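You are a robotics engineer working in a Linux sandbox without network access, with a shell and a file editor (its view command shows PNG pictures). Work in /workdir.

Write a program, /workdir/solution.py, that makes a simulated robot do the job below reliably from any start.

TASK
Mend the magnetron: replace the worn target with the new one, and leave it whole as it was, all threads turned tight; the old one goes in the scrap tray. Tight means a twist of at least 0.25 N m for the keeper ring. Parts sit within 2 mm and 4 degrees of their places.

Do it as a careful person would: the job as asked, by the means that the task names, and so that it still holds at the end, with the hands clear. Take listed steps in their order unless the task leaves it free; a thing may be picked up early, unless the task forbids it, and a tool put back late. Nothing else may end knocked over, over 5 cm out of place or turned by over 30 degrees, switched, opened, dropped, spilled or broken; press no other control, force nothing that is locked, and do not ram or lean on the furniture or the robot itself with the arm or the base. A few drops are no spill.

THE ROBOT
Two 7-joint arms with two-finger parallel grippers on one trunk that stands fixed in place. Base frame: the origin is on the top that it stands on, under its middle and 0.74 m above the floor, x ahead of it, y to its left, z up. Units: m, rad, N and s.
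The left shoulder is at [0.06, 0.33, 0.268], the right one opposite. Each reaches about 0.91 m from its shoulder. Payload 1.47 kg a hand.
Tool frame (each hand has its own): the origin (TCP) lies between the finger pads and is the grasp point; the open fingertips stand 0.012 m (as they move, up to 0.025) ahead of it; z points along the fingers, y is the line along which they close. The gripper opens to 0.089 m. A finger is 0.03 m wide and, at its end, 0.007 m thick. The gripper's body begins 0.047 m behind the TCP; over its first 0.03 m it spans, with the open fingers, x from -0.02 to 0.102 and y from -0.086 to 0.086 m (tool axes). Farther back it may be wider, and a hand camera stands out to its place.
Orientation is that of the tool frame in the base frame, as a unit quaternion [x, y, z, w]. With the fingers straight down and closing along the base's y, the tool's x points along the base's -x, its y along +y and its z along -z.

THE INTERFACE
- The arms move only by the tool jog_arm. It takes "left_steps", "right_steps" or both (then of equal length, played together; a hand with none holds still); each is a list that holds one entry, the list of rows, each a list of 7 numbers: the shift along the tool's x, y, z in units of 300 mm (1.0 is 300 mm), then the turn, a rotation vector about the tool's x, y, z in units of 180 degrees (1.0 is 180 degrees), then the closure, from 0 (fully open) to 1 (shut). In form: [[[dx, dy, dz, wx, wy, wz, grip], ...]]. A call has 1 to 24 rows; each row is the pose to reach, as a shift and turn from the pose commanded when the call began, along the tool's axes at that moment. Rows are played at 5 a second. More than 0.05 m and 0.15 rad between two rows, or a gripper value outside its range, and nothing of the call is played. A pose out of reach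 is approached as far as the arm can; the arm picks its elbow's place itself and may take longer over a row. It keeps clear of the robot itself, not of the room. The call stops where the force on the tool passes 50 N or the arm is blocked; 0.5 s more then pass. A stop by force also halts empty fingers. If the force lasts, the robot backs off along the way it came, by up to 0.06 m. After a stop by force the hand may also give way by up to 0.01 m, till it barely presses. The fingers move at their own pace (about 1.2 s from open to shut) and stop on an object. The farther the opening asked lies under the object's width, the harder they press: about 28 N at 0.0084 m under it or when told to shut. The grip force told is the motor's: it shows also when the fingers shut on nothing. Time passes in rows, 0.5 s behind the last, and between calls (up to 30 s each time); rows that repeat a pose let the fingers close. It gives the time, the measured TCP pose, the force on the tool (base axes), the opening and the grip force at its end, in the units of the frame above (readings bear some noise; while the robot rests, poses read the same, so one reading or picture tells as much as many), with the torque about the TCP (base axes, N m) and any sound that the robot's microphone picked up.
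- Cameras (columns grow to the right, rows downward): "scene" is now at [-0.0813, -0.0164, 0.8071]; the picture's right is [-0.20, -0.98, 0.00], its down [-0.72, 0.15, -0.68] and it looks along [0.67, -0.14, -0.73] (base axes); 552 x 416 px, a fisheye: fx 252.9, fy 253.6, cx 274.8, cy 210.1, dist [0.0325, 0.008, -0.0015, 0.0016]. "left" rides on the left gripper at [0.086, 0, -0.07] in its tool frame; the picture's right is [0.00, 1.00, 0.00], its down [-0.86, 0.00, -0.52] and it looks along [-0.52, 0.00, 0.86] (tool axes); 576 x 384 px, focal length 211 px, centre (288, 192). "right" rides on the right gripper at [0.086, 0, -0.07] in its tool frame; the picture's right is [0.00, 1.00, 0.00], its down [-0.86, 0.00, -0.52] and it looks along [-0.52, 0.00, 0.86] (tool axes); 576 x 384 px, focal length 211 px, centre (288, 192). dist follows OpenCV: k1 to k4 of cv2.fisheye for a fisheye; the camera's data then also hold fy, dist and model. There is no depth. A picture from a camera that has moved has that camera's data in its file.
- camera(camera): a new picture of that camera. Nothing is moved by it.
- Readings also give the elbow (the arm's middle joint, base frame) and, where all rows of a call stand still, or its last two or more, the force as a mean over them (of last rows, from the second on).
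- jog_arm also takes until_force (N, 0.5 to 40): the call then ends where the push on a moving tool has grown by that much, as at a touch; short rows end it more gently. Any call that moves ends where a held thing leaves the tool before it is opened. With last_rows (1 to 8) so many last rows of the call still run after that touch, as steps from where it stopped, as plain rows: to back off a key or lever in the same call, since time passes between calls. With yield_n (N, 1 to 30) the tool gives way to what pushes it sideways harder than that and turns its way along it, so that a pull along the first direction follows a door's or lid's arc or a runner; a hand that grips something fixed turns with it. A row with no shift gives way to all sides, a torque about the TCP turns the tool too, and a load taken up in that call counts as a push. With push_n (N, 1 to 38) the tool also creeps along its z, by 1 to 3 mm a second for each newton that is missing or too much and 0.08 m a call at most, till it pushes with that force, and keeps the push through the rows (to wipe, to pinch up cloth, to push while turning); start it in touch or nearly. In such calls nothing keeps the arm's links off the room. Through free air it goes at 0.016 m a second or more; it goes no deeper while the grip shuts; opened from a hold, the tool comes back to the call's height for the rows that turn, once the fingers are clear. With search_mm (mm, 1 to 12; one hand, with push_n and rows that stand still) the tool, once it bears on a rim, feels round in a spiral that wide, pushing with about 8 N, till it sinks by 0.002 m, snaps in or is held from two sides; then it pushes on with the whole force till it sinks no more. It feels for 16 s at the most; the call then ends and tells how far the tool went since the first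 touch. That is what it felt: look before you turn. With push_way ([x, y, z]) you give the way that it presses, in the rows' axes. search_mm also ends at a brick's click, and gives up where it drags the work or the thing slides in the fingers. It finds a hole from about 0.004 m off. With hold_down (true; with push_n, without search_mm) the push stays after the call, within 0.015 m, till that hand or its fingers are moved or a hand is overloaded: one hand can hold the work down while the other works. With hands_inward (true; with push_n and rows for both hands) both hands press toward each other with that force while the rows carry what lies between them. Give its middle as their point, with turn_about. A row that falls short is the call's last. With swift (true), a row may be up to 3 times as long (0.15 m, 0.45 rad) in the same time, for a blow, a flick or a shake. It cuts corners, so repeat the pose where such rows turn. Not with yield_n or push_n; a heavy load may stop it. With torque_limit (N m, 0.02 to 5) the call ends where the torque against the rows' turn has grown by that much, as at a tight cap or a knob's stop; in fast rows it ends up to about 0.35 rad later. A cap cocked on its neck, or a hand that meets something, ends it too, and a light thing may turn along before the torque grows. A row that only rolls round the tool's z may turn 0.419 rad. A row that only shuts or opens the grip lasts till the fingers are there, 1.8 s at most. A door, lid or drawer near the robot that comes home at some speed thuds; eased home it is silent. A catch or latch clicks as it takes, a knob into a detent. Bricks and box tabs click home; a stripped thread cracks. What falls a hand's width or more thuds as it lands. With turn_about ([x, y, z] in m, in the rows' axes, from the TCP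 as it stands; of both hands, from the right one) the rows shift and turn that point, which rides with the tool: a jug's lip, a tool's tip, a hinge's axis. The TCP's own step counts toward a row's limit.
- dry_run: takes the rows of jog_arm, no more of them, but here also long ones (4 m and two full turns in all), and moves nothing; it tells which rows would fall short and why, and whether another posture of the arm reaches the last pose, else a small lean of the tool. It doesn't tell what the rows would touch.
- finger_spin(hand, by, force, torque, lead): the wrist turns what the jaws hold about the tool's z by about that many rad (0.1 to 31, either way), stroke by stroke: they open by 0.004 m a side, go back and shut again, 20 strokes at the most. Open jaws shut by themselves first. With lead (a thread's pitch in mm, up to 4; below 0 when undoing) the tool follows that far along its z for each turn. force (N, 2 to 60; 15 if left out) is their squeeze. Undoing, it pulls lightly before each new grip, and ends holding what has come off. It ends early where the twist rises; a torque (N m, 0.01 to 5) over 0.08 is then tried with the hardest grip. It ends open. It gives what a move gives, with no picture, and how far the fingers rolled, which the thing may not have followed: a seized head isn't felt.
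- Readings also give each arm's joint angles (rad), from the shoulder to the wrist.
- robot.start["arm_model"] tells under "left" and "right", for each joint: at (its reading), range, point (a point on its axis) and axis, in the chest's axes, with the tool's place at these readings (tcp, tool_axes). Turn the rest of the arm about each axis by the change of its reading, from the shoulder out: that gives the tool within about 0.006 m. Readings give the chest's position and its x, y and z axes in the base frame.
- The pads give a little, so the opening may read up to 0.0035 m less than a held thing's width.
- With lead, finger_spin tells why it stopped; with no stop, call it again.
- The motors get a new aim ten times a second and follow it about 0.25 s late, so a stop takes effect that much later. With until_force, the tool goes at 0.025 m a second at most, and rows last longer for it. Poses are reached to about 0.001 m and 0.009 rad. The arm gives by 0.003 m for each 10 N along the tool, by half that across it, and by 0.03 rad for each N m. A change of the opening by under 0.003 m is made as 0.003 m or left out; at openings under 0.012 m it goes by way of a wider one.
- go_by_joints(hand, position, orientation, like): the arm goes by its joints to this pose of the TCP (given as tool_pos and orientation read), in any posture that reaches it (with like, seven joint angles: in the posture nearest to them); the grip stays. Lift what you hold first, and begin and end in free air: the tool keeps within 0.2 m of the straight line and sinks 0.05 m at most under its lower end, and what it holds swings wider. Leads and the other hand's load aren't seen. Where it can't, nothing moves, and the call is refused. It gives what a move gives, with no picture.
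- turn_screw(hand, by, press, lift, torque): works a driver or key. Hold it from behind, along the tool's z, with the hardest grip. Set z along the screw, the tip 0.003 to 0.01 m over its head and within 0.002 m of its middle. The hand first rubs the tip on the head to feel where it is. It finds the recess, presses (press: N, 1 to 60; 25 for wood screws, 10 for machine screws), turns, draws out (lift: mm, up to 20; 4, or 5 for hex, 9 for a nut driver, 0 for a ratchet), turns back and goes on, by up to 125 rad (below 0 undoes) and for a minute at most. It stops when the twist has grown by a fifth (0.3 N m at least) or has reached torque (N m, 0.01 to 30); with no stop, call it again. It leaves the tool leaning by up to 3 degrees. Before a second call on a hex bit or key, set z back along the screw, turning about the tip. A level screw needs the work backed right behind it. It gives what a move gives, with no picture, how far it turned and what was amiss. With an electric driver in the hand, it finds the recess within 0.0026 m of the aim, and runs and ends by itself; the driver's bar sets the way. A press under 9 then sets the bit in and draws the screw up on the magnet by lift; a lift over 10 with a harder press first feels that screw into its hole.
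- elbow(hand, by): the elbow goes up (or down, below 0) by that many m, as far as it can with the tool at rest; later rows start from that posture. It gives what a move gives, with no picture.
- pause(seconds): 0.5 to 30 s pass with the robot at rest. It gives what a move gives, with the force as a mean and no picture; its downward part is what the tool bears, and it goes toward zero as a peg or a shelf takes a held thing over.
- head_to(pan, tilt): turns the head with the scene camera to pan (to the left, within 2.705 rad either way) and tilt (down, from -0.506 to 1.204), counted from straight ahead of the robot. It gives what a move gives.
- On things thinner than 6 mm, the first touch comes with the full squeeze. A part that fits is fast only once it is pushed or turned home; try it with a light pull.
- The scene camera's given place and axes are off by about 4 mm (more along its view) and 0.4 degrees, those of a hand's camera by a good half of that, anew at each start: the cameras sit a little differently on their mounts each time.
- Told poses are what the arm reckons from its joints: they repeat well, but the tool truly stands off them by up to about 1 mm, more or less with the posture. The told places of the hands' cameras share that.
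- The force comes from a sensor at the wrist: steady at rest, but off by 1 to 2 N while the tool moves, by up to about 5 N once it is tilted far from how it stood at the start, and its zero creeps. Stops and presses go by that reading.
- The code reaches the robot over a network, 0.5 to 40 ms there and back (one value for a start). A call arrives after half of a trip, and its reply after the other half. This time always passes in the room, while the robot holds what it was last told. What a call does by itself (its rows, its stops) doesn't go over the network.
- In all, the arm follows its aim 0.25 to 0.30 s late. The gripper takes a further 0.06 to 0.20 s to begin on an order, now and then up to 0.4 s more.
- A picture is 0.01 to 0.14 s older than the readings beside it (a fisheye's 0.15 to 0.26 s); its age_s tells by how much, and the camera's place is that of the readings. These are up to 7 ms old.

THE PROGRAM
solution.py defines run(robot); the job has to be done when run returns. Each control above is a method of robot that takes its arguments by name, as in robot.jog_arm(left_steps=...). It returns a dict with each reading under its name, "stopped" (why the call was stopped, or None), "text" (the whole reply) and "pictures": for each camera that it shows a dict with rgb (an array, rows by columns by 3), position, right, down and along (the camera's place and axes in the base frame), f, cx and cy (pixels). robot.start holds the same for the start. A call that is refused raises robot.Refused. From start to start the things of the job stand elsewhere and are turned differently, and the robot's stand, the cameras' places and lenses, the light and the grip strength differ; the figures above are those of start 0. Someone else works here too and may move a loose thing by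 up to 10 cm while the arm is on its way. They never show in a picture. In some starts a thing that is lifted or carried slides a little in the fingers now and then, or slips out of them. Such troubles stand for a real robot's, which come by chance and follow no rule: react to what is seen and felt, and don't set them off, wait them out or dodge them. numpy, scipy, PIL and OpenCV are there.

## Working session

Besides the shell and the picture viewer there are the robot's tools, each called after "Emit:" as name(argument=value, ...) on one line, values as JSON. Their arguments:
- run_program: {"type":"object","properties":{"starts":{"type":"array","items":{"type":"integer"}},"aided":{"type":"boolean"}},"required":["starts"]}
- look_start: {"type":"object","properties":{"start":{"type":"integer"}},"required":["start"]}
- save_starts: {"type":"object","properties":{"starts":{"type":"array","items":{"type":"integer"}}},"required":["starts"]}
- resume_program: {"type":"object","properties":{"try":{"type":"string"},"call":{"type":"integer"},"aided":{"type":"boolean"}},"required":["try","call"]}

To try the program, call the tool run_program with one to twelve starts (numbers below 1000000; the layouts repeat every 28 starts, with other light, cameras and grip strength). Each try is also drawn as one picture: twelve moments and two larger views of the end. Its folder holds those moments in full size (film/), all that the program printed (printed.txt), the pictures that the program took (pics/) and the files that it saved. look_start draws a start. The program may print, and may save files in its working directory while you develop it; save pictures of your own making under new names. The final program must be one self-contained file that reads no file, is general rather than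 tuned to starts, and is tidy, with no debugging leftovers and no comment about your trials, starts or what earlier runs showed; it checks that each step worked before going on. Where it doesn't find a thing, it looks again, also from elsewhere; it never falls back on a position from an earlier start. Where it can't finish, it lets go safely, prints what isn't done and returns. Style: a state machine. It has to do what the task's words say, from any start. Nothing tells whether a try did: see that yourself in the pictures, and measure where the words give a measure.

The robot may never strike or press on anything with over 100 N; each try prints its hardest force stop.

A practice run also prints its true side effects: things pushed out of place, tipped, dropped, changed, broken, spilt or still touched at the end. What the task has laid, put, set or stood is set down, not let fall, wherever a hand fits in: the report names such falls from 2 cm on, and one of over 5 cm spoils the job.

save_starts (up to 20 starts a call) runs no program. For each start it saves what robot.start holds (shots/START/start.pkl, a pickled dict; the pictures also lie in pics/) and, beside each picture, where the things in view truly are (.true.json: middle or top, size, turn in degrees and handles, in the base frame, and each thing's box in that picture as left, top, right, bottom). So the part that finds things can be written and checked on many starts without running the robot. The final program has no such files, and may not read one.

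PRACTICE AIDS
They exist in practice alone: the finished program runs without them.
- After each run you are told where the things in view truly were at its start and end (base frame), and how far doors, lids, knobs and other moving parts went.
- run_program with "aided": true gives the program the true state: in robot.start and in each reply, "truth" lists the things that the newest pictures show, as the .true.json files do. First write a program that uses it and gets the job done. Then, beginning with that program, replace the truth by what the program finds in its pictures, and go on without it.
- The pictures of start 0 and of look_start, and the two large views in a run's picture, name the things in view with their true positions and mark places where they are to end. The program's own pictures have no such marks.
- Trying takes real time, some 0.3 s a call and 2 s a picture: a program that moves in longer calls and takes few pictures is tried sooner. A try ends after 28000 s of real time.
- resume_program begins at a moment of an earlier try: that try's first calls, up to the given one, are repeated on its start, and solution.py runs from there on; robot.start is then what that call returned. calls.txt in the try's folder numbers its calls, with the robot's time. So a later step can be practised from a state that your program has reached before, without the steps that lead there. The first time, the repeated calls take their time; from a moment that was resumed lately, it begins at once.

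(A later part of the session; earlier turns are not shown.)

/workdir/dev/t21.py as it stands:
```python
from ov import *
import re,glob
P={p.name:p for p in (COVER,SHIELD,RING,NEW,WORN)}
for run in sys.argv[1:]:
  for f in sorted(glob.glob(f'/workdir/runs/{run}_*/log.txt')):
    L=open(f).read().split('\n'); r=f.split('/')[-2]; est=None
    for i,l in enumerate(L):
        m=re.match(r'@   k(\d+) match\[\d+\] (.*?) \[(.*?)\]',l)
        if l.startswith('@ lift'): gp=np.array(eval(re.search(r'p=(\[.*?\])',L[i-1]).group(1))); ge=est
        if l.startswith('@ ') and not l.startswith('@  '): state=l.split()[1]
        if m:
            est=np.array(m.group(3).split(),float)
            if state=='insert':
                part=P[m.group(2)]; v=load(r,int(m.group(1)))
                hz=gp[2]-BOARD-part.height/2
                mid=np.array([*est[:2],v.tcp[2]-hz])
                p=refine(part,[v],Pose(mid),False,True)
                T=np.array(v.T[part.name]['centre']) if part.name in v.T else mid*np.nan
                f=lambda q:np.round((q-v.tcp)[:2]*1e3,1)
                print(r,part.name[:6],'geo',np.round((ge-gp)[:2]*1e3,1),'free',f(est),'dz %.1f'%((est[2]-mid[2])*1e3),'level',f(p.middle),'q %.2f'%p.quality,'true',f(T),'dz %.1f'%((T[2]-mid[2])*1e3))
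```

```bash
cd /workdir/dev && python3 t21.py 027 | grep -E 'new ta|keeper' | cut -c4-140
```

```text
_start0 new ta geo [0.  0.7] free [ 0.2 -1. ] dz 1.0 level [ 0.3 -0.4] q 0.51 true [ 0.1 -0.1] dz 0.5
_start0 keeper geo [-0.2  0.1] free [ 0.3 -1.1] dz 0.8 level [ 0.2 -0.5] q 0.81 true [ 0.3 -0.5] dz 0.2
_start10 new ta geo [0.  0.8] free [ 0.  -0.3] dz -0.3 level [ 0.  -0.7] q 0.69 true [0.7 0. ] dz 0.0
_start10 new ta geo [0.3 0.3] free [0.  3.1] dz 56.2 level [-1.   3.7] q 0.00 true [-0.1  3.6] dz 55.7
_start10 new ta geo [-0.8 -0.4] free [ 0.  -1.6] dz 0.7 level [-0.  -1.2] q 0.53 true [-0.6 -0.7] dz -0.5
_start10 keeper geo [0.2 0.1] free [ 0.1 -0.3] dz -0.0 level [ 0.1 -0.4] q 0.82 true [ 0.  -0.4] dz -0.6
_start12 new ta geo [ 0.  -0.3] free [-0.1 -1.3] dz 1.0 level [ 0.  -0.7] q 0.51 true [-0.2 -0.5] dz -0.4
_start12 keeper geo [-0.2  0. ] free [-0.1 -0.5] dz 0.8 level [-0.1  0.2] q 0.84 true [-0.5 -0.1] dz -0.1
_start14 new ta geo [-0.7  0.5] free [ 0.5 -0.9] dz 0.6 level [ 0.5 -0.5] q 0.73 true [ 0.5 -0.6] dz 0.0
_start14 keeper geo [ 0.1 -0.2] free [ 0.3 -1.2] dz 0.4 level [ 0.3 -1. ] q 0.85 true [ 0.2 -1.1] dz -0.2
_start17 new ta geo [-0.2 -0.1] free [ 0.2 -1.3] dz 1.0 level [ 0.2 -0.9] q 0.67 true [-0.3 -0.8] dz -0.2
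_start17 keeper geo [-0.3  0.2] free [ 0.1 -1.1] dz 1.0 level [-0.  -0.4] q 0.79 true [ 0. -1.] dz 0.6
_start19 new ta geo [ 0.4 -0.2] free [-0.2 -1.8] dz 0.7 level [-0.1 -1.5] q 0.56 true [ 0.1 -1.5] dz 0.5
_start19 keeper geo [-0.7 -0.7] free [-0.1 -1.8] dz 0.2 level [-0.1 -1.7] q 0.69 true [ 0.3 -1.8] dz -0.1
_start27 new ta geo [-0.1 -0.2] free [ 0.1 -1.4] dz 0.4 level [ 0.  -1.2] q 0.65 true [-0.4 -0.5] dz 0.0
_start27 keeper geo [ 0.  -0.2] free [ 0.1 -0.3] dz -6.5 level [ 0.1 -0.6] q 0.49 true [-0.4 -0.4] dz 0.3
_start27 keeper geo [-0.3 -0.1] free [0.2 0.3] dz -7.1 level [ 0.1 -0.7] q 0.48 true [-0.1 -1.1] dz -0.5
_start27 keeper geo [0.1 0.1] free [ 8.8 -3.4] dz 10.8 level [ 5.7 -3.1] q 0.24 true [-0.1 -0.6] dz 0.4
_start27 keeper geo [-0.1  0.3] free [-0.1 -0.5] dz -6.9 level [ 0.  -1.1] q 0.47 true [ 0.3 -0.9] dz -0.3
_start27 keeper geo [-0.3  0.6] free [0.1 1.7] dz -7.5 level [0.1 0.3] q 0.48 true [-0.5  0.1] dz -0.2
_start3 new ta geo [-0.3  0.2] free [ 0. -1.] dz 0.6 level [ 0.  -0.7] q 0.63 true [ 0.  -0.2] dz 0.1
_start3 keeper geo [-0.5  0.1] free [-0.1 -0.7] dz 0.4 level [-0.2 -0.5] q 0.80 true [0.7 0.5] dz 0.1
_start5 new ta geo [-0.1  0.2] free [ 0.1 -1.3] dz 0.7 level [ 0.1 -0.9] q 0.61 true [ 0.1 -1.1] dz -0.1
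_start5 keeper geo [0.5 0.6] free [ 0.4 -0.2] dz 0.1 level [ 0.4 -0.3] q 0.90 true [-0.6 -0.6] dz -0.5
_start7 new ta geo [-0.1  0.3] free [ 0.1 -1.1] dz 0.7 level [ 0.1 -0.8] q 0.51 true [-0.4 -0.6] dz 0.9
_start7 keeper geo [ 0.1 -0.4] free [ 0.1 -1.3] dz 0.3 level [ 0.1 -1. ] q 0.76 true [-0.7 -1. ] dz 0.4
```

```bash
cd /workdir && ls dev runs | head -150 && wc -l dev/p1.py dev/p2.py dev/dbg.py && cat dev/p1.py
```

```text
dev:
a1.py
data.py
dbg.py
e1.py
e10.py
e11.py
e12.py
e13.py
e14.py
e15.py
e16.py
e17.py
e2.py
e3.py
e30.py
e31.py
e32.py
e33.py
e4.py
e5.py
e6.py
e7.py
e8.py
e9.py
geo.py
kview.py
lib0.py
lib1.py
mont.py
ov.py
p1.py
p2.py
p2_old.py
sm.py
t1.py
t2.py
t20.py
t21.py
t22.py
t3.py
t4.py
t5.py
t6.py
t7.py
t8.py
t9.py
vis0.py

runs:
002_start1
004_start0
005_start0
006_start0
007_start0
008_start0
009_start0
010_start0
011_start0
012_start0
013_start0
014_start0
015_start0
016_start0
017_start0
018_start0
019_start1
019_start12
019_start17
019_start19
019_start4
019_start9
020_start1
021_start1
022_start1
022_start9
023_start1
024_start1
024_start26
024_start4
024_start9
025_start1
026_start11
026_start13
026_start15
026_start16
026_start2
026_start6
026_start7
026_start8
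027_start0
027_start10
027_start12
027_start14
027_start17
027_start19
027_start27
027_start3
027_start5
027_start7
028_start12
029_start12
  372 dev/p1.py
  669 dev/p2.py
   50 dev/dbg.py
 1091 total
"""Replaces the worn target of a magnetron, working with the right hand and its camera.

Cover, shield and keeper ring come off, the worn target goes into the scrap tray, the new one
into the seat, and the three parts go back on. Every part is a body of revolution, so it is found
by fitting its circles to the edges in the pictures. Units are m, rad and N, in the base frame.
"""
from dataclasses import dataclass, field
from enum import Enum, auto
from functools import cached_property
from itertools import chain

import cv2
import numpy as np
from scipy.optimize import least_squares
from scipy.spatial.transform import Rotation

UP = np.array([0.0, 0.0, 1.0])

# ------------------------------------------------------------------------------------ the kit

BOARD = 0.008                       # height of the board that the kit stands on
BOARD_HALF, BOARD_OFFSET = (0.38, 0.16), (0.0, 0.06)    # the offset is from the magnetron
PLATE_HALF, PLATE_TOP = 0.060, 0.018
TRAY_HALF, TRAY_FLOOR, TRAY_RIM = (0.055, 0.050), 0.012, 0.036
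THREAD_PITCH = 0.0015


@dataclass(frozen=True)
class Part:
    """A round part. Heights count from its foot."""
    name: str
    radius: float
    height: float
    rims: tuple         # heights of the upper and the lower outer edge
    marks: tuple        # further circles: radius, height and face (1 upper, -1 lower)
    colours: tuple      # of the upper and the lower face
    fitted: float       # height of its foot above the table when it sits on the magnetron
    width: float = 0.0  # across the place where it is gripped
    bite: float = 0.0   # height of the fingertips when it is gripped

    def depth(self, axis):
        """How far its lowest point lies under its middle when its axis points that way."""
        return self.height / 2 * abs(axis[2]) + self.radius * np.hypot(*axis[:2])


COVER = Part("dust cover", 0.0276, 0.025, (0.0082, 0.0062), ((0.0109, 0.0235, 1),),
             ("red", "red"), 0.082, 0.022, 0.012)
SHIELD = Part("ground shield", 0.029, 0.046, (0.0455, 0.0), ((0.0168, 0.0448, 1),),
              ("steel", "steel"), 0.042, 0.058, 0.022)
RING = Part("keeper ring", 0.0236, 0.020, (0.019, 0.0005), ((0.0137, 0.0195, 1),),
            ("gold", "gold"), 0.060, 0.047, 0.003)
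WORN = Part("worn target", 0.0162, 0.013, (0.012, 0.0008), ((0.0071, 0.013, 1), (0.0112, 0.013, 1)),
            ("gold", "copper"), 0.064, 0.033, 0.005)
NEW = Part("new target", 0.0162, 0.013, (0.012, 0.0008), (),
           ("gold", "copper"), 0.064, 0.033, 0.005)
SEAT = Part("target seat", 0.0196, 0.008, (0.0075, 0.0), ((0.0167, 0.006, 1),),
            ("copper", "copper"), 0.060)

# ----------------------------------------------------------------------------------- geometry


def unit(v):
    return v / np.maximum(np.linalg.norm(v, axis=-1, keepdims=True), 1e-12)


def rotation(rotvec):
    return Rotation.from_rotvec(rotvec).as_matrix()


def across(axis):
    """Two unit vectors square to the axis and to each other."""
    first = unit(np.cross([0.0, 1.0, 0.0] if abs(axis[1]) < 0.9 else UP, axis))
    return np.array([first, np.cross(axis, first)])


def spokes(axis, count):
    angles = np.arange(count) * 2 * np.pi / count
    return np.stack([np.cos(angles), np.sin(angles)], 1) @ across(axis)


def leaning_axes(*degrees):
    """Directions all round the vertical at each of these angles from it."""
    return [np.cos(a) * UP + np.sin(a) * spoke for a in np.radians(degrees)
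            for spoke in spokes(UP, 1 + int(15 * np.sin(a)))]


def grid(*ranges):
    return np.stack(np.meshgrid(*ranges, indexing="ij"), -1).reshape(-1, len(ranges))


def steps(middle, span, step):
    return middle + step * np.arange(-round(span / step), round(span / step) + 1)


def tip_length(opening):
    """How far the fingertips, which swing on 55 mm links, stand ahead of the TCP."""
    return np.sqrt(0.055 ** 2 - (opening / 2 - 0.009) ** 2) - 0.030


@dataclass
class Pose:
    """Where a part is: its middle, its axis from foot to top, and how well the pictures agree."""
    middle: np.ndarray
    axis: np.ndarray = field(default_factory=UP.copy)
    quality: float = 0.0

    @property
    def tilt(self):
        return np.degrees(np.arccos(np.clip(self.axis[2], -1, 1)))


@dataclass
class Tray:
    middle: np.ndarray
    turn: float
    whole: bool


# ------------------------------------------------------------------------------------- vision

HUES = {"red": (340, 372), "copper": (8, 34), "gold": (34, 72)}
OPPONENT = np.array([[1, 1, 1], [1, -1, 0], [1, 1, -2]]) / np.sqrt([[3], [2], [6]])


class View:
    """A picture of the hand camera. The mount is its place in the tool frame and a small turn."""

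    def __init__(self, picture, tcp, tool, opening, mount):
        self.rgb, self.focal = picture["rgb"], picture["f"]
        self.centre = np.array([picture["cx"], picture["cy"]]) - 0.5
        told = np.array([picture["right"], picture["down"], picture["along"]]).T
        self.told = Rotation.from_matrix(told).as_matrix()
        self.tcp, self.tool, self.opening = tcp, tool, opening
        self.set_mount(mount)
        self.masks = {}

    def set_mount(self, mount):
        self.eye = self.tcp + self.tool @ mount[:3]
        self.axes = self.told @ rotation(mount[3:])

    def project(self, points):
        local = (points - self.eye) @ self.axes
        return self.centre + self.focal * local[..., :2] / np.maximum(local[..., 2:], 1e-3)

    @staticmethod
    def sample(image, pixels):
        """The image's values at an array of pixels that has two leading dimensions."""
        pixels = pixels.astype(np.float32)
        return np.concatenate([cv2.remap(image, pixels[i:i + 30000], None, cv2.INTER_LINEAR)
                               for i in range(0, len(pixels), 30000)])

    @cached_property
    def clear(self):
        """1 where the hand doesn't hide the scene."""
        mask = np.ones(self.rgb.shape[:2], np.float32)
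        mask[int(0.9 * len(mask)):] = 0
        tip = tip_length(self.opening) + 0.002
        for side in (-1, 1):
            corners = np.array([[x, side * (self.opening / 2 + y), z] for x in (-0.016, 0.016)
                                for y, z in ((0, tip), (0.012, tip), (0, -0.047), (0.05, -0.047))])
            pixels = np.round(self.project(self.tcp + corners @ self.tool.T)).astype(np.int32)
            cv2.fillConvexPoly(mask, cv2.convexHull(pixels), 0)
        return mask

    @cached_property
    def gradients(self):
        """Along columns and rows, each of the brightness and of two colour differences."""
        image = cv2.transform(16 * np.sqrt(self.rgb.astype(np.float32) + 10), OPPONENT)
        image = cv2.GaussianBlur(image, (0, 0), 0.6)
        return [cv2.Scharr(image, -1, dx, 1 - dx, scale=1 / 32) for dx in (1, 0)]

    @cached_property
    def grain(self):
        """The direction of the edges, as a doubled angle, whatever their contrast."""
        gx, gy = self.gradients
        tensor = np.dstack([(gx * gx - gy * gy).sum(2), (2 * gx * gy).sum(2)])
        strength = (gx * gx + gy * gy).sum(2)
        return cv2.GaussianBlur(tensor * (self.clear / (strength + 30))[..., None], (0, 0), 1.0)

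    def mask(self, colour):
        if colour not in self.masks:
            smooth = cv2.GaussianBlur(self.rgb, (3, 3), 0).astype(np.float32) / 255
            hue, saturation, _ = cv2.split(cv2.cvtColor(smooth, cv2.COLOR_RGB2HSV))
            if colour == "steel":
                found = saturation < 0.4
            else:
                low, high = HUES[colour]
                found = ((hue - low) % 360 < high - low) & (saturation > 0.25)
            self.masks[colour] = found * self.clear
        return self.masks[colour]


def outline(part, view, middles, axis, count, upper_only):
    """For each middle: points on the part's edges, the edges' normals in the picture, and
    which of the points face the camera."""
    radial = spokes(axis, count)
    feet = middles - axis * part.height / 2
    pieces = []
    circles = [(part.radius, part.rims[0], 1, True), (part.radius, part.rims[1], -1, True)]
    for radius, z, face, outer in circles + [(*mark, False) for mark in part.marks]:
        points = feet[:, None] + z * axis + radius * radial
        sight = view.eye - points
        visible = face * (sight @ axis) > 0
        if outer:
            wall = (sight * radial).sum(-1) > 0
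            visible = visible ^ wall if part.rims[0] - part.rims[1] < 0.005 else visible | wall
        if not (upper_only and z < 0.003):
            pieces.append((points, np.cross(axis, radial), visible))
    sight = view.eye - feet
    level = sight - np.outer(sight @ axis, axis)
    cosine = np.minimum(part.radius / np.linalg.norm(level, axis=1, keepdims=True), 1)
    heights = np.arange(part.rims[0] - 0.003, max(part.rims[1], 0.005 * upper_only), -0.003)
    for side in (-1, 1):
        graze = cosine * unit(level) + side * np.sqrt(1 - cosine ** 2) * np.cross(axis, unit(level))
        points = (feet + part.radius * graze)[:, None] + heights[:, None] * axis
        pieces.append((points, np.tile(axis, (len(heights), 1)),
                       np.tile(cosine < 0.6, (1, len(heights)))))
    points, tangents, visible = zip(*pieces)
    points = np.concatenate(points, 1)
    pixels = view.project(points)
    along = unit(view.project(points + 1e-4 * np.concatenate(tangents)) - pixels)
    visible = np.concatenate(visible, 1) & (view.sample(view.clear, pixels) > 0.99)
    return points, pixels, along[..., ::-1] * [1, -1], visible


def colouring(part, view, middles, axis):
    """For each middle: the share of the side facing the camera that has the part's colour."""
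    def share(radius, z, colour):
        ring = (z - part.height / 2) * axis + radius * spokes(axis, 8)
        pixels = view.project(middles[:, None] + ring)
        return (view.sample(view.mask(colour), pixels).sum(1)
                / np.maximum(view.sample(view.clear, pixels).sum(1), 2))

    upper, lower = (share(0.87 * part.radius, *face) for face in zip(part.rims, part.colours))
    if not part.marks:
        upper = np.minimum(upper, share(0.56 * part.radius, part.rims[0], part.colours[0]))
    facing = unit(view.eye - middles) @ axis
    wall = share(0.001, part.height / 2, part.colours[1])
    return np.where(facing > 0.3, upper, np.where(facing < -0.3, lower, wall))


def agreement(part, view, middles, axis, upper_only=False):
    """For each middle: how well the picture's edges and colours go with the part being there."""
    colour = colouring(part, view, middles, axis)
    score = np.zeros(len(middles))
    likely = np.flatnonzero(colour > 0.4)
    for some in np.split(likely, range(4000, len(likely), 4000)) if len(likely) else ():
        _, pixels, normals, visible = outline(part, view, middles[some], axis, 24, upper_only)
        grain, nx, ny = view.sample(view.grain, pixels), normals[..., 0], normals[..., 1]
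        aligned = grain[..., 0] * (nx * nx - ny * ny) + grain[..., 1] * 2 * nx * ny
        score[some] = (aligned * visible).sum(1) / np.maximum(visible.sum(1), 20)
    return score * colour


def find_edges(part, view, pose, reach, upper_only):
    """Looks for an edge within reach (pixels) of each outline point. Returns the points that
    have one, with their edges and normals, and the number of points looked at."""
    points, pixels, normals, visible = (
        a[0] for a in outline(part, view, pose.middle[None], pose.axis, 64, upper_only))
    offsets = np.arange(-reach, reach + 0.1, 0.5)
    lines = pixels[:, None] + offsets[:, None] * normals[:, None]
    weights = [1.0 if part.colours[0] == "steel" else 0.4, 1.0, 1.0]
    gx, gy = (view.sample(g, lines) * weights for g in view.gradients)
    slope = np.linalg.norm(gx * normals[:, :1, None] + gy * normals[:, 1:, None], axis=2)
    whole = np.sqrt((gx * gx + gy * gy).sum(2))
    before, here, after = slope[:, :-2], slope[:, 1:-1], slope[:, 2:]
    peaks = (here >= before) & (here > after) & (here > 0.85 * whole[:, 1:-1]) & (here > 2.0)
    merit = peaks * np.sqrt(here) * np.exp(-1.4 * (offsets[1:-1] / reach) ** 2)
    best = np.arange(len(merit)), merit.argmax(1)
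    bend = np.minimum(before[best] - 2 * here[best] + after[best], -1e-6)
    offset = offsets[1:-1][best[1]] + 0.25 * (before[best] - after[best]) / bend
    found = visible & peaks.any(1)
    return points[found], (pixels + offset[:, None] * normals)[found], normals[found], visible.sum()


def misses(views, edges, shift):
    """The distances in pixels between the shifted outline points and their edges."""
    return np.concatenate([((view.project(shift(points)) - pixels) * normals).sum(1)
                           for view, (points, pixels, normals, _) in zip(views, edges)])


def refine(part, views, pose, upper_only=False, level=False):
    """Fits the outline to the edges. A level part keeps its height and its axis."""
    slack = np.array([0.01, 0.01] + ([1e-5, 1e-4, 1e-4] if level else [0.01, 0.3, 0.3]))
    for reach in (5, 3, 2, 2):
        edges = [find_edges(part, view, pose, reach, upper_only) for view in views]
        tangents = across(pose.axis)

        def residuals(x):
            move, turn = (x * slack)[:3], rotation((x * slack)[3:] @ tangents)
            shifted = misses(views, edges, lambda p: (p - pose.middle) @ turn.T + pose.middle + move)
            return np.concatenate([shifted, x])

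        result = least_squares(residuals, np.zeros(5), loss="cauchy", f_scale=reach / 4, max_nfev=8)
        change = result.x * slack
        pose = Pose(pose.middle + change[:3], rotation(change[3:] @ tangents) @ pose.axis)
    close = (np.abs(result.fun[:-5]) < 0.8).sum() / max(sum(e[3] for e in edges), 40 * len(views))
    colour = np.mean([colouring(part, view, pose.middle[None], pose.axis) for view in views])
    pose.quality = close * min(1.0, colour / 0.75)
    return pose


def match(part, views, middles, axes, upper_only=False, level=False):
    """The pose that agrees best with the views, from a search over these middles and axes."""
    trials = []
    for axis in axes:
        score = sum(agreement(part, view, middles, axis, upper_only) for view in views)
        trials.append((score.max(), Pose(middles[score.argmax()], axis)))
    trials.sort(key=lambda trial: -trial[0])
    return max((refine(part, views, pose, upper_only, level) for _, pose in trials[:5]),
               key=lambda pose: pose.quality)


def candidates(part, view, middles, count=3):
    """The most likely places of the part among these middles, from a single view."""
    score = agreement(part, view, middles, UP)
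    found = []
    while len(found) < count and score.max() > 0.2:
        best = middles[score.argmax()]
        found.append(Pose(best, quality=score.max()))
        score[np.linalg.norm(middles[:, :2] - best[:2], axis=1) < 0.025] = 0
    return found


def calibrate(views, mount, pose):
    """Fits the camera's mount and the fitted cover's place to views from several sides."""
    slack = np.array([0.003] * 3 + [0.005] * 3 + [0.01] * 2)
    x = np.zeros(8)
    for _ in range(3):
        near = grid(steps(0, 0.008, 0.001), steps(0, 0.008, 0.001), [0]) + pose.middle
        poses = [match(COVER, [view], near, [UP], True, True) for view in views]
        edges = [find_edges(COVER, view, own, 2, True) for view, own in zip(views, poses)]
        edges = [(e[0] - own.middle + pose.middle, *e[1:]) for e, own in zip(edges, poses)]

        def residuals(x):
            for view in views:
                view.set_mount(mount + (x * slack)[:6])
            return np.concatenate([misses(views, edges, lambda p: p + [*(x * slack)[6:], 0]), 2 * x])

        result = least_squares(residuals, x, loss="soft_l1", f_scale=0.5)
        x = result.x
    error = np.median(np.abs(residuals(x)))
    return mount + (x * slack)[:6], Pose(pose.middle + [*(x * slack)[6:], 0]), error


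def contours(mask):
    return cv2.findContours(mask, cv2.RETR_EXTERNAL, cv2.CHAIN_APPROX_NONE)[0]


def find_tray(view):
    """The largest yellow patch: its middle, its turn, and whether it is the whole tray."""
    xs, ys = steps(view.eye[0], 0.4, 0.002), steps(view.eye[1] + 0.08, 0.2, 0.002)
    plane = grid(xs, ys, [TRAY_RIM - 0.01]).reshape(len(xs), len(ys), 3)
    mask = (view.sample(view.mask("gold"), view.project(plane)) > 0.5).astype(np.uint8)
    cv2.drawContours(mask, contours(mask), -1, 1, cv2.FILLED)
    disc = cv2.getStructuringElement(cv2.MORPH_ELLIPSE, (21, 21))
    patches = contours(cv2.morphologyEx(mask, cv2.MORPH_OPEN, disc))
    if not patches or max(map(cv2.contourArea, patches)) < 700:
        return None
    rim = max(patches, key=cv2.contourArea)[:, 0]
    middle, size, degrees = cv2.minAreaRect(plane[rim[:, 1], rim[:, 0], :2].astype(np.float32))
    turn = np.radians(degrees + 90 * (size[1] > size[0]))
    return Tray(np.array(middle), turn, 0.09 < min(size) and max(size) < 0.13)


def find_heading(views, axis):
    """The magnetron's turn, from the two brass nuts on its water pipes."""
    headings = np.radians(np.arange(-180, 180, 2))
    nuts = np.array([[x, y, 0.030] for x in (-0.016, -0.009, 0.009, 0.016) for y in (0.044, 0.050)])
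    points = np.array([nuts @ rotation(heading * UP).T + [*axis, 0] for heading in headings])
    score = sum(view.sample(view.mask("gold"), view.project(points)).sum(1) for view in views)
    return headings[score.argmax()]
```

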